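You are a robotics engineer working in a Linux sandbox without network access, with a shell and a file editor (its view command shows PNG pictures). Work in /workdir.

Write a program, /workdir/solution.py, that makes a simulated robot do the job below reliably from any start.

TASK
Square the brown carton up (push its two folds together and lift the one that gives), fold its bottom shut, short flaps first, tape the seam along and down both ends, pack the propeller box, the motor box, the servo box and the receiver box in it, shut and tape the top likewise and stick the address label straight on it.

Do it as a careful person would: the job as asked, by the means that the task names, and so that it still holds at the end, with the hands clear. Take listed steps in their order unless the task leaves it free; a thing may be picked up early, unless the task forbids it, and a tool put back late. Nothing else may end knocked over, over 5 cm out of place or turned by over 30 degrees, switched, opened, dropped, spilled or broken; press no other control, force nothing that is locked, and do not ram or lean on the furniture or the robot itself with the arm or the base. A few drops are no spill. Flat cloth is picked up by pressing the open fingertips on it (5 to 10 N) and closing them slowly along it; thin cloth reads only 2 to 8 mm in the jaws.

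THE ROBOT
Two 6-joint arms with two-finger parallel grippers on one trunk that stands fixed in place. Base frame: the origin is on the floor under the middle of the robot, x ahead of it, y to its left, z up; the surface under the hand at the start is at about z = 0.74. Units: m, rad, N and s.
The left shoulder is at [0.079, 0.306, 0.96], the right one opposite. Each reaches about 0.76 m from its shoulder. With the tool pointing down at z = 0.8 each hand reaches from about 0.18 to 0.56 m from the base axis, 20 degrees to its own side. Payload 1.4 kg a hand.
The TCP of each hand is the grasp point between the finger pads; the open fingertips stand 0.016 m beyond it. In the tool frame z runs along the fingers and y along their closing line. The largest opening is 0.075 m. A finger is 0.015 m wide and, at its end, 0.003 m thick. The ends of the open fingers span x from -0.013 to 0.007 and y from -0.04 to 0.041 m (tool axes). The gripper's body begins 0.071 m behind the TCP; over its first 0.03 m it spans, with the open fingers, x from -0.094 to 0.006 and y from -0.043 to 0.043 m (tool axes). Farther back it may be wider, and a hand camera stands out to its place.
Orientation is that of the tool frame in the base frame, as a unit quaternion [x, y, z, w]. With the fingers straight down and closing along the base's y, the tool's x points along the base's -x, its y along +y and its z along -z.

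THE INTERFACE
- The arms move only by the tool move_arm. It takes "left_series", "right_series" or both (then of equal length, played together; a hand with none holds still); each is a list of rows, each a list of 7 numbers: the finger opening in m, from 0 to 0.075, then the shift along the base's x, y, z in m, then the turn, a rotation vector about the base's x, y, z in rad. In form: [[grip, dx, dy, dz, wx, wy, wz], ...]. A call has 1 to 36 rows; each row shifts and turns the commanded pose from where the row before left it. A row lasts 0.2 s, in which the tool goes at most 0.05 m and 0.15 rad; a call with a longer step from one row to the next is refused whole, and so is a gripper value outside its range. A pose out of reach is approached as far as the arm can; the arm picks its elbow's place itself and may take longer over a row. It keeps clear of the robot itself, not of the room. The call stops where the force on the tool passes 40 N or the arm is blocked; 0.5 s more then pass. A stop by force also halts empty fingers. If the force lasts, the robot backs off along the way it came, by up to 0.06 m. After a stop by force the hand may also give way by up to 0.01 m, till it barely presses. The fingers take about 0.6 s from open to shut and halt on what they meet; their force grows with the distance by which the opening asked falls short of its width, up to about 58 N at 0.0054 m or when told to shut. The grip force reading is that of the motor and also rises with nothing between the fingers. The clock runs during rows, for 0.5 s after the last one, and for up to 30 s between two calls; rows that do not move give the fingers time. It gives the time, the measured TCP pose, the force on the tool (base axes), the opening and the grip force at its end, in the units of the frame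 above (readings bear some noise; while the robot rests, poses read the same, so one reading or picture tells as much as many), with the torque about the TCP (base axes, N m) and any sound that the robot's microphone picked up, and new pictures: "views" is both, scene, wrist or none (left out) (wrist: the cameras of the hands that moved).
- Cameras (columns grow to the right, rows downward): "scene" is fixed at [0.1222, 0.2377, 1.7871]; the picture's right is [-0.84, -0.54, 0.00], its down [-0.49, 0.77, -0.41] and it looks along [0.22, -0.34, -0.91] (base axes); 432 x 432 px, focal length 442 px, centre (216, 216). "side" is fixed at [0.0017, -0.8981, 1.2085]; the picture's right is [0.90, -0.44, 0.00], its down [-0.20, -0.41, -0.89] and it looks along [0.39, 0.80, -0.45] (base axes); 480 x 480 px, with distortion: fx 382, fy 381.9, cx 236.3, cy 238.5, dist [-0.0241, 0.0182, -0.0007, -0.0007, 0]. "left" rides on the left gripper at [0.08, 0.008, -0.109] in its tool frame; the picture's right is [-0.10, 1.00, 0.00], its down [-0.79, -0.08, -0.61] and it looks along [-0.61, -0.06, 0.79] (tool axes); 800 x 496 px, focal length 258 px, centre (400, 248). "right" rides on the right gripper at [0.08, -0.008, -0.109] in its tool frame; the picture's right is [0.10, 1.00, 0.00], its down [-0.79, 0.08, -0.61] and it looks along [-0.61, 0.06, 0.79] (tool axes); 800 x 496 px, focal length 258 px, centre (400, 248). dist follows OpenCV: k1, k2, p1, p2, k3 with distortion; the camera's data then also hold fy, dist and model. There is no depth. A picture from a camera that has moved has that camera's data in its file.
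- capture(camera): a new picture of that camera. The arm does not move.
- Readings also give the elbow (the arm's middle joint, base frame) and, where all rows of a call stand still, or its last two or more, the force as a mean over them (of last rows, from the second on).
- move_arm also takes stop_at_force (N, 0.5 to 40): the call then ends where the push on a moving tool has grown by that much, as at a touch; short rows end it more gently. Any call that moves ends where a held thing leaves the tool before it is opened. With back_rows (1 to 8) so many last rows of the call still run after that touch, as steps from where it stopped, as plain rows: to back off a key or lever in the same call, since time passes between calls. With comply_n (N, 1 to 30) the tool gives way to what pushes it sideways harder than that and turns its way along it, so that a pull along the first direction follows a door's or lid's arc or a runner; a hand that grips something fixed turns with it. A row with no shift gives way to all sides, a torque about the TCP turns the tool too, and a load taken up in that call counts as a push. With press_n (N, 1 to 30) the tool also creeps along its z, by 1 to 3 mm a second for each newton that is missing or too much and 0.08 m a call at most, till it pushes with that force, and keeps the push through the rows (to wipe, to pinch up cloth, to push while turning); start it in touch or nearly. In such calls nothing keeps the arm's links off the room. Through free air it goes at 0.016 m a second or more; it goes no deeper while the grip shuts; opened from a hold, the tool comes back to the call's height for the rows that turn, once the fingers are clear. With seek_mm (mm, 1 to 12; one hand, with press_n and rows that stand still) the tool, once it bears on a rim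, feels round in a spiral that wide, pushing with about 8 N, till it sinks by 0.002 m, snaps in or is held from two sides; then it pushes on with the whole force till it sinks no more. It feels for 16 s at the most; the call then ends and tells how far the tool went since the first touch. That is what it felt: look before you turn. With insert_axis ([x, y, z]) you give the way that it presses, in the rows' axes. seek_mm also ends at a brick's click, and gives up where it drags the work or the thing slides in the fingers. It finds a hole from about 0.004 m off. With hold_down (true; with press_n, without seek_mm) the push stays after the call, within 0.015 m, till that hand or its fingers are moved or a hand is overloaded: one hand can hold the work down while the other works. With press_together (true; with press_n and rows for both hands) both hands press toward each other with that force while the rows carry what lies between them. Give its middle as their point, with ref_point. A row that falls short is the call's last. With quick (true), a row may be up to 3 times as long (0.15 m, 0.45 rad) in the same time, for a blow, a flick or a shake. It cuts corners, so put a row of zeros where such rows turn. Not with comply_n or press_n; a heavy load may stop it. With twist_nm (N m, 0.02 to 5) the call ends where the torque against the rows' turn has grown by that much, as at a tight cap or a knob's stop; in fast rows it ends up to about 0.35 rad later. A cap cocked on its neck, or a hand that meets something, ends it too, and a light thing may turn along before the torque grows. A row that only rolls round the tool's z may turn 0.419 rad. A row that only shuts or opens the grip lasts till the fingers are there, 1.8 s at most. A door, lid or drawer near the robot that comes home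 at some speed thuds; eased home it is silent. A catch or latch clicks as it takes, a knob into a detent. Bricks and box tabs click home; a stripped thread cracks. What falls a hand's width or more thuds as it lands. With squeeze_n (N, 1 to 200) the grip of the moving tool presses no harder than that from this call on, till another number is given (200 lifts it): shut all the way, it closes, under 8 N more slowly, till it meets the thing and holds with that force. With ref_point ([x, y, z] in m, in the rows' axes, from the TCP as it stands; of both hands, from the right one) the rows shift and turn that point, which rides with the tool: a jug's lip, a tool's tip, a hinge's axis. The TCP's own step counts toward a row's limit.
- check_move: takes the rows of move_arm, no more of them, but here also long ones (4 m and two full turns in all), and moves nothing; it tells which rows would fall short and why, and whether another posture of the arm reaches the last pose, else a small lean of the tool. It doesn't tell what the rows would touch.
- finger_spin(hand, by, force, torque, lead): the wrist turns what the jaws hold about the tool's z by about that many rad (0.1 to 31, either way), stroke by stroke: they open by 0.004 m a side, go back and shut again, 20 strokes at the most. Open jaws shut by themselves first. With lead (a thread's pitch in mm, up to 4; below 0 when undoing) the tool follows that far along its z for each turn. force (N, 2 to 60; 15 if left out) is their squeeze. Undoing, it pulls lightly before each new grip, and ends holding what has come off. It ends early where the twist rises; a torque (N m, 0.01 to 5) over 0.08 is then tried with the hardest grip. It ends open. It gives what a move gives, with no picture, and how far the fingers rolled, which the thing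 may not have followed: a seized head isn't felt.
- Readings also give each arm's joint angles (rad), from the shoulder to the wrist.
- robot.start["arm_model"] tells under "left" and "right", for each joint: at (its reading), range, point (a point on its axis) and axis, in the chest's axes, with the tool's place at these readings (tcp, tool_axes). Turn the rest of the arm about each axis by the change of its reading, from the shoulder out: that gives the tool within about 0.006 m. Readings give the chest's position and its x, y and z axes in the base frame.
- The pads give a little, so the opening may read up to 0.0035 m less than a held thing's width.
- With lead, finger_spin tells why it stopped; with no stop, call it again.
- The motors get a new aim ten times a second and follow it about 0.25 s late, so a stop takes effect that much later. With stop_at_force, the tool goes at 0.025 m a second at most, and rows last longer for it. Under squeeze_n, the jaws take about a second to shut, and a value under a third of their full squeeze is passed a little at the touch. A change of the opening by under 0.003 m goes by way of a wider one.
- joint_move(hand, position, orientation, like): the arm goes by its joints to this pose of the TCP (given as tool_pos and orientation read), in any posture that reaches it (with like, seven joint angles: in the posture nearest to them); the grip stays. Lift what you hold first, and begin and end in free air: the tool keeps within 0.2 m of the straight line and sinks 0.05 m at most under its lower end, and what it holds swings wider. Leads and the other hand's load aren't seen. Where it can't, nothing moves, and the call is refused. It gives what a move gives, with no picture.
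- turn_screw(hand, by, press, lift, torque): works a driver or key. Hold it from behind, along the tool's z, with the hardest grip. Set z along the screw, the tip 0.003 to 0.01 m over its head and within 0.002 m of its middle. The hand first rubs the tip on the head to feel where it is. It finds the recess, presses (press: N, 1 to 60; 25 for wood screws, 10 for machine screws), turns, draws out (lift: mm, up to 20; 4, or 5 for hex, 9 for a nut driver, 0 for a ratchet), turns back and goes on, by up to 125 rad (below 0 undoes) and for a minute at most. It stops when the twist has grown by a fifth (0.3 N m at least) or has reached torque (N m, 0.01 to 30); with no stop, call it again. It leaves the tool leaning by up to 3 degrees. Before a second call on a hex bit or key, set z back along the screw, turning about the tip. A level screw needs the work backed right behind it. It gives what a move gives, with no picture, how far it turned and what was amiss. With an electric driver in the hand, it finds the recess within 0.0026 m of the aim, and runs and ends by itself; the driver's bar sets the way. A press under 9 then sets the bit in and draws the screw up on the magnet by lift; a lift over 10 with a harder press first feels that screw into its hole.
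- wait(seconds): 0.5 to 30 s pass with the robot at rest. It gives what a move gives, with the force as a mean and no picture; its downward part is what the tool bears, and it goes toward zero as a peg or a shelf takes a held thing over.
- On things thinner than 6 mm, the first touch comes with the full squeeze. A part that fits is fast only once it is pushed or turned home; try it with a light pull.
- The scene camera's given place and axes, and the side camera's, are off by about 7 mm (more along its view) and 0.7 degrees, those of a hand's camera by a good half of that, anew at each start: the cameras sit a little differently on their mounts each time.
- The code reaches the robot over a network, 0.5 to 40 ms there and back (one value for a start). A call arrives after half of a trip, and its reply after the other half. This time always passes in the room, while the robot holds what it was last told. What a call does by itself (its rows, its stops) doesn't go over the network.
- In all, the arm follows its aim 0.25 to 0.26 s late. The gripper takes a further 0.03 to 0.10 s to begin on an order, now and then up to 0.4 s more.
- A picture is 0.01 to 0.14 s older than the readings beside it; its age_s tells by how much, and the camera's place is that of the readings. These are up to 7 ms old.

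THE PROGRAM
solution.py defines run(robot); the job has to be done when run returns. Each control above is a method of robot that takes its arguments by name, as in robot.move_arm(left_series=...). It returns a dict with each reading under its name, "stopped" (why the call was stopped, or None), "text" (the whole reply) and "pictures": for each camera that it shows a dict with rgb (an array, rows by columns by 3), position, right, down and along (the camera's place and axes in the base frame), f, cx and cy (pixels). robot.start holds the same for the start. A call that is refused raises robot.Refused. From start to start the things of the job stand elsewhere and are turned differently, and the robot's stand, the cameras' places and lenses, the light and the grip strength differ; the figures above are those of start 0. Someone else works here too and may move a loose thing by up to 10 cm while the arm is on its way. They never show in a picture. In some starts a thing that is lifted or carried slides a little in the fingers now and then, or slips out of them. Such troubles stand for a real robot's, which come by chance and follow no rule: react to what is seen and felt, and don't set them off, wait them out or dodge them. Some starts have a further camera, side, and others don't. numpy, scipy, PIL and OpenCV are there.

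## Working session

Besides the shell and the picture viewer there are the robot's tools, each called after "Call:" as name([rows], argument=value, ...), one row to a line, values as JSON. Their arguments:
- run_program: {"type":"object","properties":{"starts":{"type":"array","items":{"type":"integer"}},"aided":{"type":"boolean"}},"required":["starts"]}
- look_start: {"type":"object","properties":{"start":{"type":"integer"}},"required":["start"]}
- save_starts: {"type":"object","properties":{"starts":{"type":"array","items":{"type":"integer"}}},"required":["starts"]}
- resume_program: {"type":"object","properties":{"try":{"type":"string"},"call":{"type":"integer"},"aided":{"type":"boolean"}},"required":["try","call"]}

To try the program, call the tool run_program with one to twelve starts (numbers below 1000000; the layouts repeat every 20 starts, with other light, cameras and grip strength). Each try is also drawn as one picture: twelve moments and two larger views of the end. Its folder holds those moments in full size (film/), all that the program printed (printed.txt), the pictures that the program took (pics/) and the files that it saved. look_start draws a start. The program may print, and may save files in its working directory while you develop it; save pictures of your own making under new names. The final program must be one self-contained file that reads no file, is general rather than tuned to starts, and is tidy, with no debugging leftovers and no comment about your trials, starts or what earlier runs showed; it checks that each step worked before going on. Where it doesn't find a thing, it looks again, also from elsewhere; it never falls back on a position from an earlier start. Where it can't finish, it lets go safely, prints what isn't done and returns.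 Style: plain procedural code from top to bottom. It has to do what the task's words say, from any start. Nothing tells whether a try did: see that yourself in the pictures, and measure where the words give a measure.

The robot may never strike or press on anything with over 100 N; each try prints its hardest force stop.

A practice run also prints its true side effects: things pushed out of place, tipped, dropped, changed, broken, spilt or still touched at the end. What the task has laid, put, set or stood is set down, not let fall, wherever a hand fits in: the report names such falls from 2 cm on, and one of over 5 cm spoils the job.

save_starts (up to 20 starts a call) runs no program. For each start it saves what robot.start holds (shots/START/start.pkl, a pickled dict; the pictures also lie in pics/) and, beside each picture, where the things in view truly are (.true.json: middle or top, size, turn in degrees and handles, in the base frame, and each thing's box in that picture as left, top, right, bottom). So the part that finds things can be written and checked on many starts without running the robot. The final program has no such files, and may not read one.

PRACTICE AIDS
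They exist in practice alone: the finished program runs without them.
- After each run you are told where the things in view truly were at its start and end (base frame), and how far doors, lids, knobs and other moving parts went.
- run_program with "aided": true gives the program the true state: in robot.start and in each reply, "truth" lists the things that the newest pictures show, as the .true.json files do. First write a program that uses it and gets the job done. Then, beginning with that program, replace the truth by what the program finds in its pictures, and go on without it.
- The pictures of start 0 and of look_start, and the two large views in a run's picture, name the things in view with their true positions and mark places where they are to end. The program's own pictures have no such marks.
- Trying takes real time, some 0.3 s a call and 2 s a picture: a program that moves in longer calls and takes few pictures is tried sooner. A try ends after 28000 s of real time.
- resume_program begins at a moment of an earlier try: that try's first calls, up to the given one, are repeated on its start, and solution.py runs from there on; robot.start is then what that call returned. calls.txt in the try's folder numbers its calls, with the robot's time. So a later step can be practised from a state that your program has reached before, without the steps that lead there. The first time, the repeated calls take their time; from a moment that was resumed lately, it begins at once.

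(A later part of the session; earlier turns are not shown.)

```bash
cd /workdir; cat dev/plan.py dev/tape.py dev/flaps.py dev/handle.py
```

```text
from survey import *

MARGIN = 0.025
FINGER = np.array([[-0.0025, 0.002, 0.009, 0.008], [-0.005, 0.004, -0.005, 0.011], [-0.003, 0.006, -0.022, 0.011], [-0.022, 0.006, -0.024, 0.012],
                   *[[x, 0.01, -0.043, 0.012] for x in (-0.004, -0.022, -0.04)], *[[x, 0.008, -0.062, 0.014] for x in np.linspace(-0.085, -0.004, 5)]])
PALM = np.array([*[[x, y, -0.08, 0.021] for x in (-0.06, -0.03) for y in (-0.025, 0, 0.025)], *[[-0.0445, 0, z, 0.033] for z in (-0.11, -0.14, -0.17)],
                 [0.092, 0, -0.123, 0.027], *[[x, 0, -0.13, 0.012] for x in (0.005, 0.03, 0.055)]])
GIRTH = np.r_[0.033, 0.035, 0.035, [0.042] * 8]


def block(T, lo, hi):
    """A box to keep clear of, given by two corners in the frame T."""
    return inv(T @ pose(np.add(lo, hi) / 2)), np.abs(np.subtract(hi, lo)) / 2


def balls(hand, q, opening):
    """Middles and radii of spheres that cover the arm, the hand and what it holds."""
    shoulder, elbow, first, second, T = links(hand, q)
    finger = FINGER + [0, opening / 2, 0, 0]
    own = np.vstack([finger, finger * [1, -1, 1, 1], PALM, S["load"][hand]])
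    out = np.cross(unit(second - first), [-np.sin(q[0]), np.cos(q[0]), 0])
    arm = [second, second + 0.06 * out, (first + second) / 2, *np.linspace(first, elbow, 6), *np.linspace(elbow, shoulder, 4)[1:3]]
    return np.vstack([apply(T, own[:, :3]), arm]), np.r_[own[:, 3], GIRTH]


def gauge(hand, ignore=()):
    """A function that tells how far spheres stay from the things known and from the other arm."""
    blocks = [b for name, part in S["world"].items() if name not in ignore for b in part]
    frames, halves = np.array([b[0][:3] for b in blocks]), np.array([b[1] for b in blocks])
    other = HANDS[hand == "left"]
    centres, sizes = balls(other, joints(other, aimed(other))[0], gap(other))

    def distance(points, radii):
        d = np.abs(np.einsum("bij,pj->pbi", frames[:, :, :3], points) + frames[:, :, 3]) - halves
        d = (np.linalg.norm(np.maximum(d, 0), axis=2) + np.minimum(d.max(2), 0)).min(1)
        if other not in ignore:
            d = np.minimum(d, (np.linalg.norm(points[:, None] - centres, axis=2) - sizes).min(1))
        return d - radii

    return distance


def way(hand, q0, q1, opening):
    """Joint angles that lead from q0 to q1 clear of everything, or None."""
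    distance = gauge(hand)
    ends = [(p, distance(p, r)) for p, r in (balls(hand, q, opening) for q in (q0, q1))]
    lever = np.array([0.5, 0.5, 0.45, 0.25, 0.2, 0.12]) + 0.2 * bool(len(S["load"][hand]))

    def free(a, b):
        s, length = 0, np.linalg.norm((b - a) * lever) + 1e-9
        while True:
            p, r = balls(hand, a + s * (b - a), opening)
            need = np.min([d - 0.002 + 0.15 * np.linalg.norm(p - at, axis=1) for at, d in ends], 0)
            spare = (distance(p, r) - np.minimum(need, MARGIN)).min()
            if spare < 0 or s == 1:
                return spare >= 0
            s = min(1, s + (0.01 + spare) / length)

    if free(q0, q1):
        return [q0, q1]
    chance, trees, found = np.random.default_rng(0), [[[q0]], [[q1]]], []
    for i in range(3000):
        mine, others = trees[i % 2], trees[1 - i % 2]
        q = mine[chance.integers(len(mine))][-1] + chance.normal(0, chance.uniform(0.01, 0.1), 6) / lever
        q = np.clip(q, LIMITS[:, 0] + [0, 0, 0.5, 0, 0, 0] + 0.03, LIMITS[:, 1] - 0.03)
        a, b = (min(tree, key=lambda path: np.linalg.norm((path[-1] - q) * lever)) for tree in (mine, others))
        if free(a[-1], q):
            mine.append(a + [q])
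            if free(q, b[-1]):
                found.append((a + [q] + b[::-1])[::1 - 2 * (i % 2)])
        if len(found) > 3 or (found and i > 400):
            break
    if not found:
        return None
    path = min(found, key=lambda p: np.linalg.norm(np.diff(p, axis=0) * lever, axis=1).sum())
    for _ in range(2):
        path, short = [a + s * (b - a) for a, b in zip(path, path[1:]) for s in (0, 0.5)] + path[-1:], []
        while len(path) > 1:
            short.append(path[0])
            path = path[next((k for k in range(len(path) - 1, 1, -1) if free(path[0], path[k])), 1):]
        path = (short + path)[::-1]
    return path


def travel(hand, T, grip=None, pace=1):
    """Take the hand through free air to this pose."""
    q, room = joints(hand, T)
    path = way(hand, joints(hand, aimed(hand))[0], q, max(gap(hand), grip or 0)) if room > -0.05 else None
    if path is None:
        raise Trouble(f"the {hand} hand finds no free way")
    rows = [row for a, b in zip(path, path[1:]) for row in sweep(hand, a, b, pace)]
    if not play({hand: rows}, None if grip is None else {hand: grip}):
        raise Trouble(f"the {hand} hand was stopped on its way")


def carton_blocks(F, top, near=0, far=0, left=0, right=0):
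    """The walls of the carton that stands at F, and its upper flaps at these angles."""
    blocks = []
    for n, half, width, angle in ((-X, WIDE, LONG, near), (X, WIDE, LONG, far), (Y, LONG, WIDE, left), (-Y, LONG, WIDE, right)):
        H = F @ pose(half / 2 * n + top * Z, np.column_stack([n, np.cross(Z, n), Z]))
        blocks += [block(H, (0, -width / 2 - BOARD, -top), (BOARD, width / 2 + BOARD, 0)),
                   block(H @ pose([0, 0, 0], rot(Y, -angle)), (0, -width / 2, 0), (BOARD, width / 2, FLAP))]
    return blocks


def room_blocks(K):
    """The table, the robot's stand and the leaflet behind the place where the flat carton lay."""
    return [block(np.eye(4), (-1, -2, 0.5), (2, 2, TABLE)), block(np.eye(4), BEAM[0], BEAM[-1]), block(np.eye(4), (-0.08, -0.03, 0.8), (-0.015, 0.03, 1.8)),
            block(K @ pose([0.255, 0, 0], rot(Y, 18)), (0, -0.3, 0), (0.2, 0.3, 0.36))]


def axes(azimuth, lean, roll=0):
    """Tool axes with the fingers leaning from straight down toward this azimuth. With no roll the camera is behind them."""
    return rot(Z, azimuth) @ rot(Y, -lean) @ aim(-Z, -X) @ rot(Z, roll)
from flaps import *

ROLL, ROLLER = np.array([0.0325, 0.0096, 0]), np.array([0.138, -0.0525, 0])
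SHIFT_HOLD = pose([-0.075, -0.012, -0.003], aim(-Z, -X))
WORK_HOLD = pose([-0.05, -0.012, -0.003], rot(Y, -10) @ aim(-Z, X))
GUN_BALLS = np.array([*[[*(ROLL + rot(Z, a) @ (0.028 * X)), 0.031] for a in range(0, 360, 60)], [*ROLLER, 0.029], [0.1, -0.03, 0, 0.029],
                      *[[h, -0.012, 0, 0.018] for h in (-0.13, -0.1, -0.07, -0.04)]])


def gun_blocks(G):
    return [block(G, (-0.022, -0.045, -0.03), (0.087, 0.064, 0.029)), block(G, (0.06, -0.066, -0.03), (0.152, 0, 0.027)),
            block(G, (-0.146, -0.023, -0.03), (-0.02, -0.001, 0.018))]


def take_gun(G, hold):
    T = G @ hold
    above = shifted(T, 0.06 * Z)
    travel("right", above, 0.05)
    lead = settle({"right": above})["right"]
    go("right", shifted(T, lead), speed=0.08)
    settle({"right": T})
    go("right", aimed("right"), grip=0, squeeze_n=200)
    print('gun', gap('right'), inv(G) @ measured('right'))
    del S["world"]["gun"]
    S["load"]["right"] = np.c_[apply(inv(hold), GUN_BALLS[:, :3]), GUN_BALLS[:, 3]]


def put_gun(G, hold):
    T = G @ hold
    above = shifted(T, 0.02 * Z)
    lead = settle({"right": above})["right"]
    go("right", shifted(T, lead - 0.004 * Z), speed=0.04)
    go("right", aimed("right"), aimed("right"), grip=0.05)
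    go("right", shifted(T, 0.07 * Z), speed=0.1)
    S["load"]["right"] = np.zeros((0, 4))
    S["world"]["gun"] = gun_blocks(G)


def gun_at(F, y, z, angle):
    """The gun's pose with its roller here in the seam's plane and its handle raised by this angle from the way it goes."""
    R = rot(X, angle) @ np.column_stack([-Y, Z, -X])
    return F @ pose([0, y, z] - R @ ROLLER, R)


def flaps_held(F, top, height, push=0):
    return bearing("left", F @ tip([0, 0.075, top + BOARD + 0.004 + height], axes(-90, 42, 0)), -push * Z)
from handle import *


def on_flap(top, n, angle, out, along, off=0):
    """The point over the flap of the wall that faces n, that far out from its hinge, and the flap's outer normal."""
    up, normal = (rot(np.cross(n, Z), angle) @ v for v in (Z, n))
    hinge = n * (WIDE / 2, LONG / 2, 0) + (top - BOARD * abs(n[1])) * Z
    return hinge + out * up + along * np.abs(np.cross(n, Z)) + (BOARD + 0.004 + off) * normal, normal


def short_pose(hand, F, top, angle, off=0, push=0):
    at = lambda *values: np.interp(angle, [0, 45, 90, 150], values)
    if hand == "left":
        n, along, R = Y, 0, axes(-80, at(60, 45, 35, 22), 0)
    else:
        n, along, R = -Y, -0.01, axes(at(40, 45, 50, 60), at(55, 35, 22, 5), at(80, 50, 20, 0))
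    p, normal = on_flap(top, n, angle, at(0.062, 0.062, 0.06, 0.052), along, off)
    return bearing(hand, F @ tip(p, R), -push * F[:3, :3] @ normal)


def long_pose(hand, F, top, angle, off=0, push=0):
    at = lambda *values: np.interp(angle, [0, 45, 90], values)
    if hand == "left":
        n, along, R = X, 0.07, axes(at(-114, -112, -110), at(68, 60, 52), at(-80, -45, -10))
    else:
        n, along, R = -X, 0.06, axes(at(15, 25, 35), at(40, 45, 48), 0)
    p, normal = on_flap(top, n, angle, 0.06, along, off)
    return bearing(hand, F @ tip(p, R), -push * F[:3, :3] @ normal)
from plan import *

END = LONG / 2 + BOARD


def heading(C):
    return np.arctan2(-C[0, 1], C[1, 1])


def clamp_axes(lean, pitch):
    n = rot(Y, pitch) @ Z
    b = np.radians(lean)
    return aim(n * np.sin(b) - Y * np.cos(b), n * np.cos(b) + Y * np.sin(b))


def fingertip(T):
    return apply(T, [-0.0025, 0, 0.016])


def tumble(C, spot, shut):
    """Take the carton by its ends, turn it a quarter turn away from the robot and set it down at spot (x, y, yaw)."""
    start = np.array([*C[:2, 3], heading(C)])
    R = turn(-start[2] * Z) @ C[:3, :3]
    phi = 90 * round(np.arctan2(R[0, 2], R[2, 2]) / (np.pi / 2))
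    corners = cuboid((-0.0885, -END, -0.0545 if shut else -0.136), (0.0885, END, 0.136))
    grasp, push = (0.01 * Z, 13) if shut else (0 * Z, 9)

    def hands(t, lift, off, pitch):
        F, turned = frame(*(start + t * (spot - start))), rot(Y, phi + 90 * t)
        middle = (lift - (corners @ turned[2]).min()) * Z + turned @ grasp
        return (F @ tip(middle + (END + 0.0045 + off) * Y, clamp_axes(33, pitch + 90 * t)),
                tip(apply(F, middle - (END + 0.001 + off) * Y), axes(76, 58, 80)), F[:3, 1])

    pitch = max(range(105, 155, 5), key=lambda p: min(joints("left", hands(t, 0.02, 0, p)[0])[1] for t in (0, 0.3, 0.6, 1)))
    lead = np.zeros((2, 3))

    def carry(steps, force, speed):
        poses = [(bearing("left", shifted(L, lead[0]), -force * a), bearing("right", shifted(R, lead[1]), force * a))
                 for L, R, a in (hands(t, lift, 0, pitch) for t, lift in steps)]
        go_both(*zip(*poses), speed=speed, spin=5 * speed)
        L, R, a = hands(*steps[-1], 0, pitch)
        miss = np.array([fingertip(T) - fingertip(measured(h)) for h, T in zip(HANDS, (L, R))])
        lead[:] += 0.6 * (miss - np.outer(miss @ a, a))
        dbg((steps[-1], (miss * 1e3).round(), (lead * 1e3).round()))
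        return (miss[1] - miss[0]) @ a

    S["world"]["carton"] = [block(C, corners[0], corners[-1])]
    ready = dict(zip(HANDS, hands(0, 0, 0.025, pitch)))
    for hand in HANDS:
        travel(hand, ready[hand], OPEN * (hand == "left"))
    ahead = settle(ready)
    go_both(*[[shifted(T, ahead[h])] for h, T in zip(HANDS, hands(0, 0, -0.003, pitch))], speed=0.04)
    carry([(0, 0)], push, 0.04)
    carry([(0, 0.02)], push, 0.06)
    for part in np.linspace(0, 1, 10)[1:].reshape(3, 3):
        carry([(t, 0.025) for t in part], push, 0.08)
    carry([(1, 0.016)], push, 0.04)
    carry([(1, 0.007)], push, 0.04)
    carry([(1, 0.005)], 0, 0.04)
    go_both(*zip(hands(1, 0.005, 0.03, pitch)[:2]), speed=0.06)
    S["world"]["carton"] = [block(frame(*spot) @ pose(-(corners @ rot(Y, phi + 90)[2]).min() * Z, rot(Y, phi + 90)), corners[0], corners[-1])]
```

```bash
cd /workdir; cat solution.py; cat dev/devtools.py; cat dev/L dev/V; cat dev/dry.py
```

```text
import sys; sys.path.insert(0,'/workdir/dev')
from devtools import *
from tape import *
def run(robot):
    boot(robot,'032',159); robot=S['robot']; top=0.1863
    G=true_gun(); S['world']['gun']=gun_blocks(G)
    for d in range(0,90,5):
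        G2=G@pose(ROLL)@pose([0,0,0],rot(Z,d))@pose(-ROLL)
        if joints('right',G2@WORK_HOLD)[1]>0.15: break
    print('turn',d)
    take_gun(G,SHIFT_HOLD)
    go('right',shifted(G@SHIFT_HOLD,0.025*Z),speed=0.06); snap('side','right'); print(thing('red tape gun'))
    go('right',shifted(G2@SHIFT_HOLD,0.025*Z),speed=0.1)
    put_gun(G2,SHIFT_HOLD); snap('right'); print(thing('red tape gun'),G2[:3,3])
    G2=true_gun() if 'dry' not in os.getcwd() else G2
    take_gun(G2,WORK_HOLD)
    go('right',shifted(G2@WORK_HOLD,0.05*Z),speed=0.06); snap('side','right'); print(thing('red tape gun'),(measured('right')@inv(WORK_HOLD))[:3,3])
    C=tc(); F=frame(*C[:2,3],heading(C)); S['world']['carton']=carton_blocks(F,top,53,53,90,90); S['F']=F
    T=gun_at(F,-END-0.045,top-0.055,92)@WORK_HOLD
    travel('right',T,pace=0.7); settle({'right':T}); tc('gun ready',('side','scene')); print(thing('red tape gun'),(measured('right')@inv(WORK_HOLD))[:3,3])
    T=flaps_held(F,top,0.06); travel('left',T,0.06); lead=settle({'left':T})['left']
    go('left',*[shifted(flaps_held(F,top,h,p),lead) for h,p in ((0.035,0),(0.02,5),(0,12))],speed=0.04); tc('held',('side','scene','left'))
    mark('held')
"""Development only: logging wrapper round the robot, checkpoints."""
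import pickle, time, os, sys, glob, numpy as np
from core import *
from motion import *
np.set_printoptions(precision=4, suppress=True, linewidth=200)
KNOWN=('t','stops so far','left_','right_','chest','truth','pictures','text','stopped','taken','left joints allow','right joints allow')
class Logged:
    def __init__(s, robot):
        s.r=robot; s.out=open('log.txt','w',buffering=1); s.std=sys.stdout; sys.stdout=s.out; s.start=robot.start; s.Refused=robot.Refused; s.log=[]; s.n=0; s.t0=time.time(); s.quiet=False
    def keep(s,name,kw,r):
        e={k:v for k,v in r.items() if k!='pictures'}
        e['pictures']={c:{k:v for k,v in p.items() if k!='rgb'} for c,p in r.get('pictures',{}).items()}
        if 'truth' in r:
            S['truth']=r['truth']; S.setdefault('known',{}).update({t['name']:t for t in r['truth']})
        with open('log.pkl','ab') as f: pickle.dump((s.n,name,kw,e,{k:v for k,v in S.items() if k not in('robot','reading','truth')}),f)
        for c,p in r.get('pictures',{}).items(): cv2.imwrite(f'p{s.n:03d}_{c}.png',p['rgb'][...,::-1],[cv2.IMWRITE_PNG_COMPRESSION,1])
    def __getattr__(s,name):
        f=getattr(s.r,name)
        def g(**kw):
            r=f(**kw); s.n+=1; s.keep(name,kw,r)
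            if name!='capture':
                extra={k:v for k,v in r.items() if not (k=='t' or k.startswith(KNOWN[1:]))}
                out=f"#{s.n} t={r.get('t')} "
                for h in HANDS:
                    if h+'_series' in kw or kw.get('hand')==h:
                        T=truly(h,as_read(h,r),S['error'][h]); A=aimed(h)
                        out+=f"{h[0].upper()} e={np.round((T[:3,3]-A[:3,3])*1000).astype(int)} a={np.degrees(apart(A,T)[1]):.1f} F={np.round(r[h+'_force']).astype(int)} g={r[h+'_finger_gap']} "
                if r.get('stopped'): out+=' STOP '+str(r['stopped']).replace('the force on the tool ','').replace('stopped in ','').split(';')[0][:90]
                if extra: out+=' '+str(extra)
                if not s.quiet or extra or r.get('stopped'): print(out)
            return r
        return g
def thing(name):
    return S['known'].get(name)
def angles(tag=''):
    if 'truth' not in S: return
    print('   ',tag,' '.join(sorted(''.join(w[0] for w in t['name'].split()[2:4]).upper()+'=%d'%t['now'] for t in S['truth'] if 'now' in t)), [v for k,v in (thing('brown carton') or {}).items() if k in('centre','yaw','tilt')])
def snap(*cams):
    out=[S['robot'].capture(camera=c) for c in cams if c in S['mount']]
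    print('    pics',S['robot'].n,cams)
def mark(tag):
    S['mark']=tag; S['reading']=S['robot'].wait(seconds=0.5)
    print('== MARK',tag,'call',S['robot'].n,'wall %.0f'%(time.time()-S['robot'].t0))
def boot(robot,run=None,call=None):
    """Begin afresh, or pick up S from that call of that run."""
    L=Logged(robot); r=robot.start
    if run:
        with open(sorted(glob.glob(f'/workdir/runs/{run}*'))[0]+'/log.pkl','rb') as f:
            while True:
                e=pickle.load(f)
                if e[0]==call: break
        S.update(e[4]); S.setdefault('place',np.array([0.3827,-0.122,-0.2183])); S.update(robot=L,reading=r); L.n=call
        import plan; S.setdefault('world',{'room':plan.room_blocks(frame0())}); S.setdefault('load',{h:np.zeros((0,4)) for h in HANDS})
        print('resumed; off by',[np.round(np.subtract(r[h+'_tool_pos'],e[3].get(h+'_tool_pos',r[h+'_tool_pos']))*1e3,1) for h in HANDS])
    else: begin(L)
    L.keep('start',{},r)
def st(tag='',cam='scene'):
    snap(cam); c=thing('brown carton'); K=frame0()
    print('      ',tag,'wall',thing('brown carton left wall')['now'],c['centre'],c['yaw'],c['tilt'],*[np.round(apply(inv(K)@measured(h),[-0.0025,0,0.016])*1e3).astype(int) for h in HANDS],' '.join(sorted(''.join(w[0] for w in t['name'].split()[2:4]).upper()+'=%d'%t['now'] for t in S['truth'] if 'flap' in t['name'] and abs(t['now'])>=1)))
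def frame0():
    x,y,yaw=S['place']; return pose([x,y,TABLE],turn(yaw*Z))
def carton_from(truth):
    """True carton pose: origin at the walls' middle, x to the front wall, y to the left wall, z to the top."""
    A,B=[],[]; W={'front':(0.08675,0),'back':(-0.08675,0),'left':(0,0.12175),'right':(0,-0.12175)}
    for t in truth:
        w=t['name'].split()
        if w[:2]!=['brown','carton']: continue
        if len(w)==2: A.append((0.08675,0,0)); B.append(t['centre'])
        elif w[-1]=='wall': A.append((*W[w[2]],0)); B.append(t['centre'])
        elif w[-1]=='flap': A.append((*W[w[2]],(1 if w[3]=='top' else -1)*(0.0505 if w[2] in('front','back') else 0.047))); B.append(t['pivot'])
    A,B=np.array(A,float),np.array(B,float)
    R=Rotation.align_vectors(B-B.mean(0),A-A.mean(0))[0].as_matrix()
    return pose(B.mean(0)-R@A.mean(0),R)
def flaps_of(truth):
    return ' '.join(sorted(''.join(w[0] for w in t['name'].split()[2:4]).upper()+'=%.0f'%t['now'] for t in truth if 'now' in t and t['name'].startswith('brown') and (abs(t['now'])>=1.5) and ('wall' not in t['name'] or abs(t['now']-90)>1.5)))
def tc(tag='',cams=('scene',)):
    snap(*cams); C=carton_from(S['truth'])
    yaw=np.arctan2(-C[0,1],C[1,1]); R=turn(-yaw*Z)@C[:3,:3]
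    print('      ',tag,'at',np.round(C[:3,3]-[0,0,TABLE],3),'yaw %.1f phi %.1f side %.1f'%(np.degrees(yaw),np.degrees(np.arctan2(R[0,2],R[2,2]))%360,np.degrees(np.arcsin(R[2,1]))),flaps_of(S['truth']))
    return C
def true_gun():
    t=thing('red tape gun'); return pose(t['centre'],rot(Z,t['yaw']))
#!/bin/bash
d=$(ls -d /workdir/runs/${1:-*}* | tail -1); grep -v "^left True\|^right True\|^    pics" $d/log.txt | cut -c1-260
#!/bin/bash
cd /workdir; dev/L; python3 dev/mont.py L "$@" 2>&1 | tail -1
"""dry.py RUN CALL: run solution.py against a robot that tracks perfectly and sees nothing new."""
import sys,os,pickle,glob,runpy
sys.path.insert(0,'/workdir/dev')
from devtools import *
run,call=sys.argv[1],int(sys.argv[2])
last={};truth=None
with open(sorted(glob.glob(f'/workdir/runs/{run}*'))[0]+'/log.pkl','rb') as f:
    while True:
        e=pickle.load(f); last.update({k:v for k,v in e[3].items() if k!='pictures'})
        if e[0]==call: break
class Fake:
    Refused=ValueError
    def __init__(s):
        s.start=dict(last,pictures={},stopped=None,text=''); s.T={h:e[4]['sent'][h] for h in HANDS}; s.r=dict(s.start); s.r.pop('heard',None); s.r.pop('arm_model',None)
    def move_arm(s,**kw):
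        for h in HANDS:
            for row in kw.get(h+'_series',[]):
                s.T[h]=pose(s.T[h][:3,3]+row[1:4],turn(row[4:])@s.T[h][:3,:3]); s.r[h+'_finger_gap']=row[0]
            s.r[h+'_tool_pos']=list(s.T[h][:3,3]); s.r[h+'_orientation']=list(Rotation.from_matrix(s.T[h][:3,:3]).as_quat())
        s.r['t']=round(s.r['t']+0.5+0.2*max(len(kw.get(h+'_series',[])) for h in HANDS),1)
        return dict(s.r)
    def wait(s,seconds): return dict(s.r)
    def capture(s,camera): return dict(pictures={},truth=last['truth'])
os.makedirs('/workdir/tmp/dry',exist_ok=True); os.chdir('/workdir/tmp/dry')
if os.path.exists('log.pkl'): os.remove('log.pkl')
out=sys.stdout
try:
    runpy.run_path('/workdir/solution.py')['run'](Fake()); print('dry run ok, t =',S['reading']['t'],file=out)
except BaseException:
    import traceback; sys.stdout.flush(); print(open("log.txt").read()[-600:],file=out); print(traceback.format_exc()[-900:].replace("np.float64",""),file=out); sys.exit(1)
```

```bash
cd /workdir; cat dev/cam.py dev/body.py dev/fit.py dev/survey.py
```

```text
from core import *


def view_of(picture):
    """A picture with its camera's pose as a matrix."""
    R = np.column_stack([picture["right"], picture["down"], picture["along"]])
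    u, _, vt = np.linalg.svd(R)
    return dict(rgb=picture["rgb"], T=pose(picture["position"], u @ vt), f=picture["f"], fy=picture.get("fy", picture["f"]),
                c=np.array([picture["cx"], picture["cy"]]) - 0.5, dist=picture.get("dist"))


def project(view, points, T=None):
    T = view["T"] if T is None else T
    p = (np.asarray(points, float) - T[:3, 3]) @ T[:3, :3]
    n = p[..., :2] / np.maximum(p[..., 2:], 0.005)
    if view["dist"] is not None:
        r2 = np.minimum((n ** 2).sum(-1, keepdims=True), 2)
        n = n * (1 + view["dist"][0] * r2 + view["dist"][1] * r2 * r2)
    return n * [view["f"], view["fy"]] + view["c"]


def on_plane(view, pixels, height):
    n = (np.asarray(pixels, float) - view["c"]) / [view["f"], view["fy"]]
    rays = np.concatenate([n, np.ones(n.shape[:-1] + (1,))], -1) @ view["T"][:3, :3].T
    return view["T"][:3, 3] + rays * ((height - view["T"][2, 3]) / np.minimum(rays[..., 2:], -1e-3))


def sample(image, pixels):
    p = np.asarray(pixels, np.float32)
    flat = p.reshape(-1, p.shape[-2], 2) if p.ndim > 2 else p[None]
    out = cv2.remap(image, flat[..., 0], flat[..., 1], cv2.INTER_LINEAR, borderMode=cv2.BORDER_REPLICATE)
    return out.reshape(p.shape[:-1] + image.shape[2:])
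from cam import *


def cuboid(lo, hi):
    return np.array([[x, y, z] for x in (lo[0], hi[0]) for y in (lo[1], hi[1]) for z in (lo[2], hi[2])], float)


def barrel(a, b, radius, n=8):
    R = aim(np.subtract(b, a), [0.31, 0.52, 0.79])
    ring = radius * np.array([np.cos(t) * R[:, 0] + np.sin(t) * R[:, 1] for t in np.arange(n) * 2 * np.pi / n])
    return np.vstack([ring + a, ring + b])


def hand_parts(hand, opening):
    """Convex pieces of a hand, as corner points in the tool frame."""
    parts = []
    for s in (-1, 1):
        g = opening / 2
        parts.append(np.array([[x, s * (g + y), z] for x, y, z in (
            (0.006, 0, 0.016), (-0.011, 0, 0.016), (0.006, 0.003, 0.016), (-0.011, 0.003, 0.016), (0.006, 0.008, -0.008),
            (0.006, 0, -0.06), (0.006, 0.022, -0.06), (-0.05, 0, -0.045), (-0.05, 0.022, -0.06), (-0.05, 0, -0.06))]))
        parts.append(cuboid((-0.094, s * (g - 0.015), -0.067), (0.006, s * (g + 0.022), -0.056)))
    parts.append(cuboid((-0.078, -0.043, -0.093), (-0.011, 0.043, -0.064)))
    parts.append(barrel((-0.0445, 0, -0.09), (-0.0445, 0, -0.2), 0.031))
    y = 0.008 if hand == "left" else -0.008
    parts.append(barrel((0.083, y, -0.112), (0.1, y, -0.134), 0.018))
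    parts.append(barrel((0.09, y, -0.125), (-0.02, 0, -0.14), 0.006, 4))
    return parts


def arm_parts(hand, T, opening):
    """Convex pieces of a whole arm in the base frame, for this tool pose."""
    q = joints(hand, T)[0]
    shoulder, elbow, first, second, _ = links(hand, q)
    across = turn(q[0] * Z) @ Y
    out = -np.cross(across, unit(second - first))
    bent = elbow + 0.06 * np.cross(unit(first - elbow), across)
    return [apply(T, p) for p in hand_parts(hand, opening)] + [
        barrel(second + 0.03 * out, second + 0.078 * out, 0.033), barrel(first, second + 0.04 * out - 0.03 * unit(second - first), 0.03),
        barrel(first - 0.035 * across, first + 0.035 * across, 0.035), barrel(first, bent, 0.038),
        barrel(elbow, bent, 0.05), barrel(shoulder, elbow, 0.042)]


def paint(view, parts, grow=0, T=None):
    """The picture's mask of these convex pieces."""
    T = view["T"] if T is None else T
    mask = np.zeros(view["rgb"].shape[:2], np.uint8)
    for part in parts:
        part = part[(part - T[:3, 3]) @ T[:3, 2] > 0.015]
        if len(part) > 2:
            cv2.fillConvexPoly(mask, cv2.convexHull(np.clip(project(view, part, T), -4000, 4000).round().astype(np.int32)), 1)
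    return cv2.dilate(mask, cv2.getStructuringElement(cv2.MORPH_ELLIPSE, (2 * grow + 1,) * 2)) if grow else mask
from body import *

LONG, WIDE, HIGH, BOARD, FLAP = 0.24, 0.17, 0.101, 0.0035, 0.085


def prepare(view, grey=None):
    """Add white-balanced colour measures to a view. grey is the table's colour in this camera."""
    rgb = cv2.GaussianBlur(view["rgb"].astype(np.float32), (0, 0), 0.6)
    if grey is None:
        spots = np.array([[x, y, TABLE] for x in np.arange(0.22, 0.62, 0.01) for y in np.arange(-0.5, 0.2, 0.01)])
        spots = spots[(spots - view["T"][:3, 3]) @ view["T"][:3, 2] > 0.03]
        px = project(view, spots)
        px = px[((px > 0) & (px < np.array(rgb.shape[1::-1]) - 1)).all(1)]
        c = sample(rgb, px) + 1
        warm = np.log(c[:, 0] / c[:, 2])
        c = c[(c[:, 1] > 0.8 * np.median(c[:, 1])) & (np.abs(np.log(c[:, 0] * c[:, 2] / c[:, 1] ** 2)) < 0.2) & (warm > -0.1)]
        warm = np.log(c[:, 0] / c[:, 2])
        grey = np.median(c[warm < np.percentile(warm, 10) + 0.15], 0)
    view["grey"] = grey
    view["lin"] = lin = (rgb / grey).astype(np.float32)
    log = np.log(lin + 0.03)
    view["u"], view["w"] = u, w = log[..., 0] - log[..., 1], log[..., 1] - log[..., 2]
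    warm = lin[..., 0] - lin[..., 2]
    view["card"] = np.dstack([warm, ramp(u, 0.08, 0.16) * ramp(w, 0.08, 0.18) * ramp(w - u, -0.25, -0.1) * ramp(w - 2 * u, 0.45, 0.25) * ramp(warm, 0.1, 0.2)])
    return view


def ramp(x, a, b):
    return np.clip((x - a) / (b - a), 0, 1).astype(np.float32)


def rim_samples(view, T, faces, hidden, step=7):
    """Points on the outline of these quadrilaterals as seen from T: face, corner, and part of the way to the next."""
    scale = 3
    px = project(view, faces, T)
    front = (((faces - T[:3, 3]) @ T[:3, 2]) > 0.01).all(1)
    h, w = hidden.shape
    cover = np.zeros((h * scale, w * scale), np.uint8)
    for face, quad, whole in zip(faces, px, front):
        if not whole:
            fine = np.linspace(face, np.roll(face, -1, 0), 30).reshape(-1, 3)
            quad = project(view, fine[(fine - T[:3, 3]) @ T[:3, 2] > 0.01], T)
        if len(quad) > 2:
            cv2.fillConvexPoly(cover, cv2.convexHull(((quad + 0.5) * scale).astype(np.int32)), 1)
    picks = []
    for i, face in enumerate(faces):
        for k in range(4):
            n = int(np.clip(np.linalg.norm(px[i, k] - px[i, (k + 1) % 4]) / step, 2, 60))
            picks += [(i, k, t) for t in (np.arange(n) + 0.5) / n]
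    picks = np.array(picks)
    i, k = picks[:, 0].astype(int), picks[:, 1].astype(int)
    P = rim_points(faces, picks)
    p = project(view, P, T)
    along = project(view, P + 1e-3 * (faces[i, (k + 1) % 4] - faces[i, k]), T) - p
    normal = along[:, ::-1] * [1, -1] / (np.linalg.norm(along, axis=1, keepdims=True) + 1e-12)
    inward = project(view, P + 1e-2 * (faces[i].mean(1) - P), T) - p
    normal *= np.where((normal * inward).sum(1) > 0, -1, 1)[:, None]
    ok = ((P - T[:3, 3]) @ T[:3, 2] > 0.02) & ((p > 3) & (p < [w - 4, h - 4])).all(1)
    ok &= sample(cover, (p + 1.5 * normal + 0.5) * scale) == 0
    ok &= sample(cover, (p - 2 * normal + 0.5) * scale) == 1
    ok &= sample(hidden, p) == 0
    return picks[ok], p[ok], normal[ok]


def rim_points(faces, picks):
    i, k, t = picks[:, 0].astype(int), picks[:, 1].astype(int), picks[:, 2:]
    return faces[i, k] * (1 - t) + faces[i, (k + 1) % 4] * t


def find_rim(image, hidden, p, normal, reach):
    """Where, along each normal, the thing ends. image holds a colour contrast and how like the thing each pixel is."""
    d = np.arange(-reach - 3, reach + 3.01, 0.5)
    px = p[:, None] + d[:, None] * normal[:, None]
    level, like = np.moveaxis(sample(image, px), -1, 0)
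    blind = (sample(hidden, px) > 0) | ((px < 1) | (px > np.array(hidden.shape[::-1]) - 2)).any(-1)
    n = len(d) - 12
    inside = sum(level[:, j:j + n] for j in (1, 2, 3, 4)) / 4
    outside = sum(level[:, j:j + n] for j in (8, 9, 10, 11)) / 4
    score = (inside - outside) / (np.abs(inside) + 0.1) * like[:, 2:2 + n] * ~(blind[:, :n] | blind[:, 12:])
    best = (score * np.exp(-0.5 * (d[6:-6] / reach) ** 2)).argmax(1)
    rows = np.arange(len(p))[:, None]
    near = best[:, None] + np.arange(2, 11)
    slope = np.maximum(level[rows, near - 1] - level[rows, near + 1], 0) ** 2 + 1e-9
    return (slope * d[near]).sum(1) / slope.sum(1), ramp(score[rows[:, 0], best], 0.2, 0.45)


def fit_outline(scene, x, spread, views, reaches, key="card"):
    """Fit x so that the faces of scene(x) = (faces, camera poses) have the outline that the views show.

    Returns x, its covariance, and for each view the rim points expected and those found where expected."""
    start, x, spread = np.array(x, float), np.array(x, float), np.array(spread, float)
    for reach in reaches:
        faces, cameras = scene(x)
        found = []
        for view, T in zip(views, cameras):
            picks, p, normal = rim_samples(view, T, faces, view["hidden"])
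            shift, weight = find_rim(view[key], view["hidden"], p, normal, reach) if len(p) else (np.zeros(0),) * 2
            found.append((picks, p + shift[:, None] * normal, normal, weight))

        def misses(x):
            faces, cameras = scene(x)
            return [((project(v, rim_points(faces, f[0]), T) - f[1]) * f[2]).sum(1) for v, T, f in zip(views, cameras, found)]

        weight = np.concatenate([f[3] for f in found])
        now = np.concatenate(misses(x))
        J = np.column_stack([(np.concatenate(misses(x + 1e-3 * e)) - now) / 1e-3 for e in np.diag(spread)])
        step = np.zeros(len(x))
        for scale in (reach / 2, reach / 3, reach / 4, reach / 4):
            w = weight / (1 + ((now + J @ step) / scale) ** 2) ** 2 / max(1, reach / 4) ** 2
            H = J.T @ (w[:, None] * J) + np.eye(len(x))
            step = -np.linalg.solve(H, J.T @ (w * now) + (x - start) / spread)
        x = x + step * spread
    tally = np.array([(len(m), ((np.abs(m) < 1.5) & (f[3] > 0.3)).sum()) for m, f in zip(misses(x), found)])
    return x, np.linalg.inv(H) * np.outer(spread, spread), tally


def nudge(x):
    return pose(x[:3], turn(x[3:6]))
from fit import *
from motion import *

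BEAM = cuboid((-0.07, -0.44, 0.79), (0.158, 0.44, 0.862))
POST = barrel((-0.047, 0, 0.86), (-0.047, 0, 1.7), 0.03)
TIPS = np.array([[0.005, -0.039, 0.015], [0.005, 0.039, 0.015]])


def frame(x, y, yaw, z=TABLE):
    return pose([x, y, z], turn(yaw * Z))


def look(camera):
    """A new picture with its corrected camera pose, its colour measures and a mask of the robot."""
    return seen(camera, S["robot"].capture(camera=camera)["pictures"][camera])


def seen(camera, picture):
    view = view_of(picture)
    view["camera"] = camera
    view["T"] = measured(camera) @ S["mount"][camera] if camera in HANDS else S["mount"][camera]
    prepare(view, S["grey"].get(camera))
    others = [p for h in HANDS if h != camera for p in arm_parts(h, measured(h), gap(h))]
    view["hidden"] = paint(view, others + [BEAM, POST], 16 if camera in HANDS else 5)
    if camera in HANDS:
        view["read"] = as_read(camera)
        view["hidden"] |= paint(view, [apply(measured(camera), p) for p in hand_parts(camera, gap(camera))[:6]], 14)
    return view


def flat_faces():
    """The upper layer of the flat carton. Its middle is the origin, y points to the left fold, x to the top flaps."""
    left, slot = (LONG + WIDE) / 2 + 0.0016, (LONG - WIDE) / 2

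    def quad(y0, y1, x0, x1):
        return [[x, y, np.interp(y, [slot, left], [0.0135, 0.007])] for x, y in ((x0, y0), (x0, y1), (x1, y1), (x1, y0))]

    faces = [quad(slot, left, -0.047, 0.047), quad(-left, slot, -HIGH / 2, HIGH / 2)]
    for s in (-1, 1):
        faces += [quad(slot + 0.0033, left - 0.0037, s * 0.047, s * 0.1358), quad(0.0037 - left, slot - 0.0033, s * HIGH / 2, s * 0.1358)]
    return np.array(faces)


def table_map(view, image, height, step=0.005):
    """The picture laid out on a level plane: its values, where they are known, and the places of the cells."""
    cells = np.dstack([*np.meshgrid(np.arange(-0.05, 0.9, step), np.arange(-0.85, 0.5, step), indexing="ij")])
    cells = np.dstack([cells, np.full(cells.shape[:2], height)])
    px = project(view, cells)
    known = ((cells - view["T"][:3, 3]) @ view["T"][:3, 2] > 0.03) & ((px > 1) & (px < np.array(image.shape[1::-1]) - 2)).all(-1)
    return sample(image, px), known & (sample(view["hidden"], px) == 0), cells


def match_flat(view, near=None):
    """The place (x, y, yaw) where the flat carton's outline best covers the brown of a picture, and how well."""
    like, known, cells = table_map(view, view["card"][..., 1], TABLE + 0.01)
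    vote = ((2 * like - 1) * known).astype(np.float32)
    allowed = (cells[..., 0] > 0.15) & (cells[..., 0] < 0.7) & (np.abs(cells[..., 1]) < 0.5)
    if near is not None:
        allowed &= np.linalg.norm(cells[..., :2] - near[:2], axis=-1) < 0.13
    grid = np.dstack(np.meshgrid(*[np.arange(-58, 59) * 0.005] * 2, indexing="ij"))
    best = (-np.inf,)
    for yaw in np.radians(np.arange(-45, 46, 3)) if near is None else near[2] + np.radians(np.arange(-15, 16, 3)):
        beyond = (np.abs(grid @ turn(yaw * Z)[:2, :2]) - [0.1358, 0.205]).max(-1)
        kernel = np.where(beyond < 0, np.where(beyond > -0.025, 1, 0.3), np.where(beyond < 0.025, -1, 0)).astype(np.float32)
        score = np.where(allowed, cv2.filter2D(vote, -1, kernel / np.abs(kernel).sum(), borderType=cv2.BORDER_CONSTANT), -1)
        k = np.unravel_index(score.argmax(), score.shape)
        if score[k] > best[0]:
            best = (score[k], np.array([*cells[k][:2], yaw]))
    return best[1], best[0]


def find_flat(view):
    place, score = match_flat(view)
    place, _, tally = fit_outline(lambda x: (apply(frame(*x), flat_faces()), [view["T"]]), place, [0.02, 0.02, 0.1], [view], (6, 4, 3, 2))
    return place, score, tally[0]


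def sweep(hand, q0, q1, pace=1):
    """The rows that take the arm from one set of joint angles to another."""
    fine = [links(hand, q0 + s * (q1 - q0))[-1] for s in np.linspace(0, 1, 13)]
    n = int(np.ceil(12 * max(max(d / 0.046, a / 0.14) for d, a in map(apart, fine, fine[1:])) / pace)) or 1
    return [links(hand, q0 + s * (q1 - q0))[-1] for s in np.arange(1, n + 1) / n]


def parking(hand):
    return pose([0.27, 0.42 if hand == "left" else -0.5, 0.98], aim([0.15, 0, -1], -X))


def viewpoints(hand, K, count):
    """Joint angles, as unlike as may be, from which the hand's camera sees the flat carton at K, with free ways between them."""
    def roomy(T):
        P = np.vstack(arm_parts(hand, T, OPEN)[:-2])
        return (P[:, 2].min() > 0.845 and apply(inv(K), P)[:, 0].max() < 0.24 and np.maximum(P[:, 0] - 0.19, P[:, 2] - 0.9).min() > 0
                and np.hypot(P[:, 0] + 0.047, P[:, 1]).min() > 0.14 and (P[:, 1].max() < 0.24 if hand == "right" else P[:, 1].min() > -0.32))

    chance, pool = np.random.default_rng(0), []
    for _ in range(2500):
        d = chance.uniform([-0.25, -0.33, 0.19], [0.15, 0.33, 0.42])
        R = aim(-d, Y) @ rot(Z, chance.uniform(0, 360)) @ rot(X, chance.uniform(-30, 0)) @ rot(Y, chance.uniform(-25, 25))
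        T = pose(K[:3, 3] + d, R) @ inv(S["mount"][hand])
        q, room = joints(hand, T)
        if np.linalg.norm(d) < 0.45 and room > 0.12 and roomy(T):
            pool.append(q)
    home = joints(hand, parking(hand))[0]
    pool, chosen = np.array(pool), []
    while len(chosen) < count and len(pool):
        spread = np.min([np.linalg.norm((pool - q) * [2, 2, 2, 1, 1.3, 0.5], axis=1) for q in chosen or [home]], 0)
        k = spread.argmax() if chosen else spread.argmin()
        if all(roomy(links(hand, q + s * (pool[k] - q))[-1]) for q in chosen + [home] for s in (0.3, 0.7)):
            chosen.append(pool[k])
        pool = np.delete(pool, k, 0)
    order = [home]
    while chosen:
        order.append(chosen.pop(np.argmin([np.abs(q - order[-1]).max() for q in chosen])))
    return order[1:]


def sight(view, place):
    """The camera's pose relative to the flat carton, with its covariance, or None if the outline does not fit."""
    faces = flat_faces()
    T = inv(frame(*match_flat(view, place)[0])) @ view["T"]
    wide = view["camera"] in HANDS
    x, C, tally = fit_outline(lambda x: (faces, [T @ nudge(x)]), np.zeros(6), [0.03] * 3 + [0.1 if wide else 0.03] * 3, [view],
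                              (24, 18, 12, 8, 5, 3, 3, 2) if wide else (4, 3, 2, 2))
    if tally[0, 1] > max(30, 0.6 * tally[0, 0]):
        return view["camera"], view.get("read"), T @ nudge(x), C


def fingertips(hand, views):
    """Where the corners of the open fingertips show in the hand's camera, or None."""
    red = np.percentile([v["rgb"][..., 0] for v in views], 75, axis=0).astype(np.float32)
    tips = []
    for u, v in project(views[0], TIPS, S["mount"][hand]):
        x0, y0 = int(u) - 28, int(v) - 32
        patch = cv2.resize(red[y0:y0 + 64, x0:x0 + 56], None, fx=4, fy=4, interpolation=cv2.INTER_CUBIC)
        dark, light = np.percentile(patch[-40:], 15), np.median(patch[:40])
        if light < 1.8 * dark:
            return None
        labels = cv2.connectedComponents((patch < 0.45 * dark + 0.55 * light).astype(np.uint8))[1]
        ys, xs = np.nonzero(labels == np.bincount(labels[-1][labels[-1] > 0]).argmax())
        if ys.min() < 8:
            return None
        tips.append([x0 + (xs[ys < ys.min() + 8].mean() + 0.5) / 4 - 0.5, y0 + ys.min() / 4 - 0.5])
    return views[0], np.array(tips)


def calibrate(sightings, tips, place, mounts):
    """Fit the arms' errors, the cameras' mounts and the carton's place to the sightings."""
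    cameras = (*HANDS, "scene")
    spread = np.r_[[0.1, 0.1, 0.3], [0.015, 0.015, 0.02, 0.045, 0.03, 0.05, 0.005, 0.005, 0.005] * 2,
                   ([0.004] * 3 + [0.007] * 3) * 2, [0.008] * 3 + [0.012] * 3]
    slack = np.diag([0.0012] * 3 + [0.005] * 3) ** 2
    whiten = [np.linalg.inv(np.linalg.cholesky(C + slack * (c in HANDS))) for c, _, _, C in sightings]
    middle = {h: pose([0.33, BASE[h][1] / 2, 0.87], aim(-Z, -X)) for h in HANDS}

    def split(y):
        x = y * spread
        error = {h: np.r_[e[:6], e[6:] + (middle[h] - truly(h, middle[h], e))[:3, 3] + e[6:]] for h, e in zip(HANDS, x[3:21].reshape(2, 9))}
        return place + x[:3], error, {c: mounts[c] @ nudge(n) for c, n in zip(cameras, x[21:].reshape(3, 6))}

    def misses(y):
        at, error, mount = split(y)
        out = []
        for (c, read, T, _), W in zip(sightings, whiten):
            D = inv(frame(*at) @ T) @ (truly(c, read, error[c]) @ mount[c] if c in HANDS else mount[c])
            out.append(W @ np.r_[D[:3, 3], rotvec(D[:3, :3])])
        out += [(project(t[0], TIPS, mount[h]) - t[1]).ravel() / 1.2 for h, t in tips.items() if t]
        return np.concatenate(out + [y])

    y = np.zeros(len(spread))
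    for step in range(4):
        r = misses(y)
        if step < 2:
            J = np.column_stack([(misses(y + 1e-3 * e) - r) / 1e-3 for e in np.eye(len(y))])
        misfit = np.sqrt((r[:6 * len(sightings)].reshape(-1, 6) ** 2).mean(1))
        weight = np.ones(len(r))
        weight[:6 * len(sightings)] = np.repeat(1 / np.sqrt(1 + (step > 0) * (misfit / 2) ** 4), 6)
        y -= np.linalg.lstsq(J * weight[:, None], r * weight, rcond=None)[0]
    at, S["error"], mount = split(y)
    S["mount"].update(mount)
    return at, misfit


def survey(count=8):
    """Look at the flat carton from many sides to learn how the arms and cameras truly stand. Gives the carton's place."""
    mounts = dict(S["mount"])
    go_both([parking("left")], [parking("right")], {h: OPEN for h in HANDS})
    scene = look("scene")
    S["grey"]["scene"] = scene["grey"]
    guess = place = find_flat(scene)[0]
    sightings, tips = [s for s in [sight(scene, place)] if s], {}
    for hand in HANDS:
        views = []
        for q in viewpoints(hand, frame(*place), count):
            play({hand: sweep(hand, joints(hand, aimed(hand))[0], q)})
            views.append(look(hand))
            found = sight(views[-1], place)
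            if found:
                sightings.append(found)
                place, misfit = calibrate(sightings, tips, guess, mounts)
            print(hand, bool(found), place, np.round(misfit, 1))
        S["grey"][hand] = np.median([v["grey"] for v in views], 0)
        tips[hand] = fingertips(hand, views)
        play({hand: sweep(hand, joints(hand, aimed(hand))[0], joints(hand, parking(hand))[0])})
    place, misfit = calibrate(sightings, tips, guess, mounts)
    print(place, np.round(misfit, 1), {h: t and t[1] for h, t in tips.items()})
    for c in mounts:
        D = inv(mounts[c]) @ S["mount"][c]
        print(c, np.round(S["error"].get(c, 0) * np.r_[[57.3] * 6, [1e3] * 3], 1), np.round(D[:3, 3] * 1e3, 1), np.round(np.degrees(rotvec(D[:3, :3])), 2))
    return place
```

```bash
cd /workdir; cat runs/021_start2/solution.py; cat dev/mont.py; ls runs/033_start2 | head -40; dev/L 033 | tail -12
```

```text
import sys; sys.path.insert(0,'/workdir/dev')
from devtools import *
from survey import *
def run(robot):
    boot(robot,'008',43); K=frame(*S['place']); c,a=K[:3,0],K[:3,1]; S['robot'].quiet=True
    lean=lambda d: rot(c,d)@aim(-Z,-c)
    RL=lean(-32); g=0.045
    P=lambda y,z:apply(K,[0,y,z])
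    outer=np.array([-0.0025,-g/2,0.016]); inner=np.array([-0.0025,g/2,0.016]); mid=np.array([-0.0025,0,0.016])
    at=lambda p,R,q: pose(p-R@q,R)
    H=lambda: [np.round(apply(inv(K)@measured(h),q)*1e3,1) for h,q in zip(HANDS,(mid,outer))]
    go('right',shifted(aimed('right'),0.05*Z)); go('right',at(P(-0.216,0.03),lean(30),outer),grip=g)
    zl,zr=-0.0026,0.0002
    tests=((0,0.0055,24),)
    for hl,hr,F in tests:
        y0=apply(inv(K),thing('brown carton')['centre'])[1]-0.085
        G={'left':tip(P(y0+0.209,zl+hl),RL),'right':at(P(y0-0.213,zr+hr),lean(30),outer)}
        go_both([G['left']],[G['right']],speed=0.05); settle(G,0.0008,3)
        G={'left':shifted(G['left'],-0.002*a),'right':shifted(G['right'],0.005*a)}
        go_both([shifted(aimed('left'),-0.006*a)],[shifted(aimed('right'),0.007*a)],speed=0.03); print((hl,hr,F),H())
        lead={h:aimed(h)[:3,3]-G[h][:3,3] for h in HANDS}
        def both(up,F):
            return bearing('left',shifted(G['left'],lead['left']),-F*a-2*Z),bearing('right',shifted(G['right'],lead['right']+up*Z),F*a,outer)
        go_both(*zip(*[both(*p) for p in ((0,4),(0,F))]),speed=0.05,spin=0.2); print(H())
        go_both(*zip(*[both(*p) for p in ((0.012,F),)]),speed=0.03,spin=0.2); st()
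        opened=thing('brown carton left wall')['now']>3
        if (hl,hr,F)==tests[-1]: break
        go_both(*zip(*[both(*p) for p in ((0.006,10),(-0.002,8),(-0.002,0))]),speed=0.05,spin=0.2)
        go_both([shifted(aimed('left'),0.007*a)],[shifted(aimed('right'),-0.025*a)],speed=0.05); st('after')
    if not opened: return
    S['robot'].quiet=False
    def both(d,F,s=0,up=0):
        s=s*(0.1+y0)-y0; lam=np.interp(d,[30,80],[30,40]); e=np.interp(d,[45,90],[0.002,0.026])
        t=np.radians(d); sl=np.radians(max(d,90-lam))
        p=P(-0.037-s-0.17*np.cos(t)+e*np.cos(sl),0.003+up+0.17*np.sin(t)-e*np.sin(sl))
        return bearing('left',tip(P(0.207-s,zl+up),RL),-F*a-2*Z*(up==0)),bearing('right',at(p,lean(lam),outer),F*a+1*Z,outer)
    for seq in ([(8,20),(12,16),(20,12),(30,9)],[(45,6),(60,4)],[(62,4,0,0.012),(70,3,0.5,0.012),(80,2,1,0.012)],[(90,2,1,0.004)]):
        go_both(*zip(*[both(*p) for p in seq]),speed=0.06,spin=0.2); st(seq[-1]); print(H()); snap('side')
    s=0.1
    def top(d,F,up=0):
        t=np.radians(d); lam=(180-d)/2-5
        return bearing('right',at(P(-0.035-s-0.17*np.cos(t)+np.interp(d,[90,150],[0.033,0.031]),0.007+0.17*np.sin(t)+up),lean(lam),inner),-F*Z,inner)
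    go('right',top(90,8),speed=0.04); st('pressed'); snap('side')
    go('left',tip(P(0.235-s,0.02),RL),tip(P(0.27-s,0.1),RL),tip(P(0.33,0.2),lean(-10)),speed=0.1); st('left away'); mark('held')
    if thing('brown carton left wall')['now']<70: return
    for most in (120,140,150):
        go('right',*[top(d,np.interp(d,[100,130],[8,3])) for d in np.linspace(90,most,7)],speed=0.08); st(('bent',most)); snap('side')
        go('right',*[top(d,np.interp(d,[100,130],[8,3])) for d in np.linspace(most,90,7)],speed=0.08); st('back')
    go('right',top(90,0),top(90,0,0.05),speed=0.05); st('free'); snap('side'); mark('free')
"""mont.py RUN cols width item...  item = number[:x0,y0,x1,y1] ; wrist pictures are turned by 180 degrees"""
import sys,glob
from PIL import Image, ImageDraw
run=sorted(glob.glob(f'/workdir/runs/{int(sys.argv[1]):03d}_*'))[0] if sys.argv[1].isdigit() else sorted(glob.glob('/workdir/runs/*'))[-1]
cols=int(sys.argv[2]); W=int(sys.argv[3]); ims=[]
items=sys.argv[4:]
if len(items)==1 and items[0].split(':')[0] in('scene','side','left','right','all'):
    cam,_,cr=items[0].partition(':')
    items=[f.split('/')[-1][:-4]+':'+cr for f in sorted(glob.glob(run+'/p[0-9]*.png')) if (cam=='all' or cam in f.split('/')[-1]) and 'p000' not in f]
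for it in items:
    n,_,crop=it.partition(':')
    fs=sorted(glob.glob(f'{run}/p{int(n):03d}_*.png')) if n.isdigit() else sorted(glob.glob(f'{run}/pics/{n}*.png')+glob.glob(f'{run}/{n}*.png'))
    for f in fs:
        im=Image.open(f).convert('RGB')
        if im.width==800: im=im.rotate(180)
        if crop: im=im.crop([int(v) for v in crop.split(',')])
        im=im.resize((W,int(im.height*W/im.width)),Image.LANCZOS)
        ImageDraw.Draw(im).text((3,3),f.split('/')[-1][:-4],fill=(255,255,0)); ims.append(im)
ims=ims or [Image.new("RGB",(W,20))]
rows=[ims[i:i+cols] for i in range(0,len(ims),cols)]
M=Image.new('RGB',(W*cols,sum(max(i.height for i in r) for r in rows))); y=0
for r in rows:
    for k,i in enumerate(r): M.paste(i,(k*W,y))
    y+=max(i.height for i in r)
M.save('/workdir/tmp/m.png'); print(M.size)
calls.txt
film
film.png
log.pkl
log.txt
p168_side.png
p169_right.png
p176_right.png
p184_side.png
p185_right.png
p186_scene.png
p191_side.png
p192_scene.png
p197_side.png
p198_scene.png
p199_left.png
pics
printed.txt
solution.py
#188 t=273.8 R e=[ -9  -5 -20] a=5.5 F=[-1  0 -2] g=0.0216 
#189 t=274.6 R e=[ -9  -5 -26] a=6.2 F=[-2  1 -6] g=0.0216 
#190 t=275.3 R e=[ -7  -4 -22] a=5.4 F=[-1  0 -6] g=0.0216 
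       gun ready at [ 0.358 -0.134  0.136] yaw 17.9 phi 179.9 side 0.1 BB=53 BW=92 FB=53 LB=90 RB=92 RW=88
{'name': 'red tape gun', 'centre': [0.433, -0.348, 1.016], 'size': [0.307, 0.125, 0.058], 'yaw': 80.0, 'tilt': 92, 'foot_top_z': [0.858, 1.173], 'handles': [[0.427, -0.337, 1.11]]} [ 0.4316 -0.346   1.0111]
#193 t=279.9 L e=[-5 -2  2] a=2.8 F=[ 0 -1  0] g=0.0601 
#194 t=280.7 L e=[-3 -1  0] a=1.8 F=[1 0 2] g=0.0601 
#195 t=281.4 L e=[ 1  1 -1] a=0.7 F=[-3  3 -2] g=0.0601 
#196 t=284.8 L e=[ 17 -24  24] a=8.9 F=[-3  4 20] g=0.0593 
       held at [ 0.358 -0.134  0.136] yaw 18.0 phi 180.2 side 0.2 BB=90 BW=92 FB=89 FT=-2 LB=90 LW=88 RB=92
#200 t=286.1 
== MARK held call 200 wall 89
```

```bash
cd /workdir; python3 dev/mont.py 33 2 640 191 197 185 199; cat shots/2/pics/*scene*.true.json | python3 -c "
import json,sys
d=json.load(sys.stdin)
for t in (d if isinstance(d,list) else d['things']):
    if 'gun' in t['name'] or 'label' in t['name'] or 'tape' in t['name']: print(t)
"
```

```text
(1280, 1036)
{'name': 'address label', 'centre': [0.581, 0.193, 0.815], 'size': [0.076, 0.114, 0.0], 'yaw': -103.0, 'tilt': 0, 'foot_top_z': [0.814, 0.816], 'box': [88, 194, 138, 246]}
```

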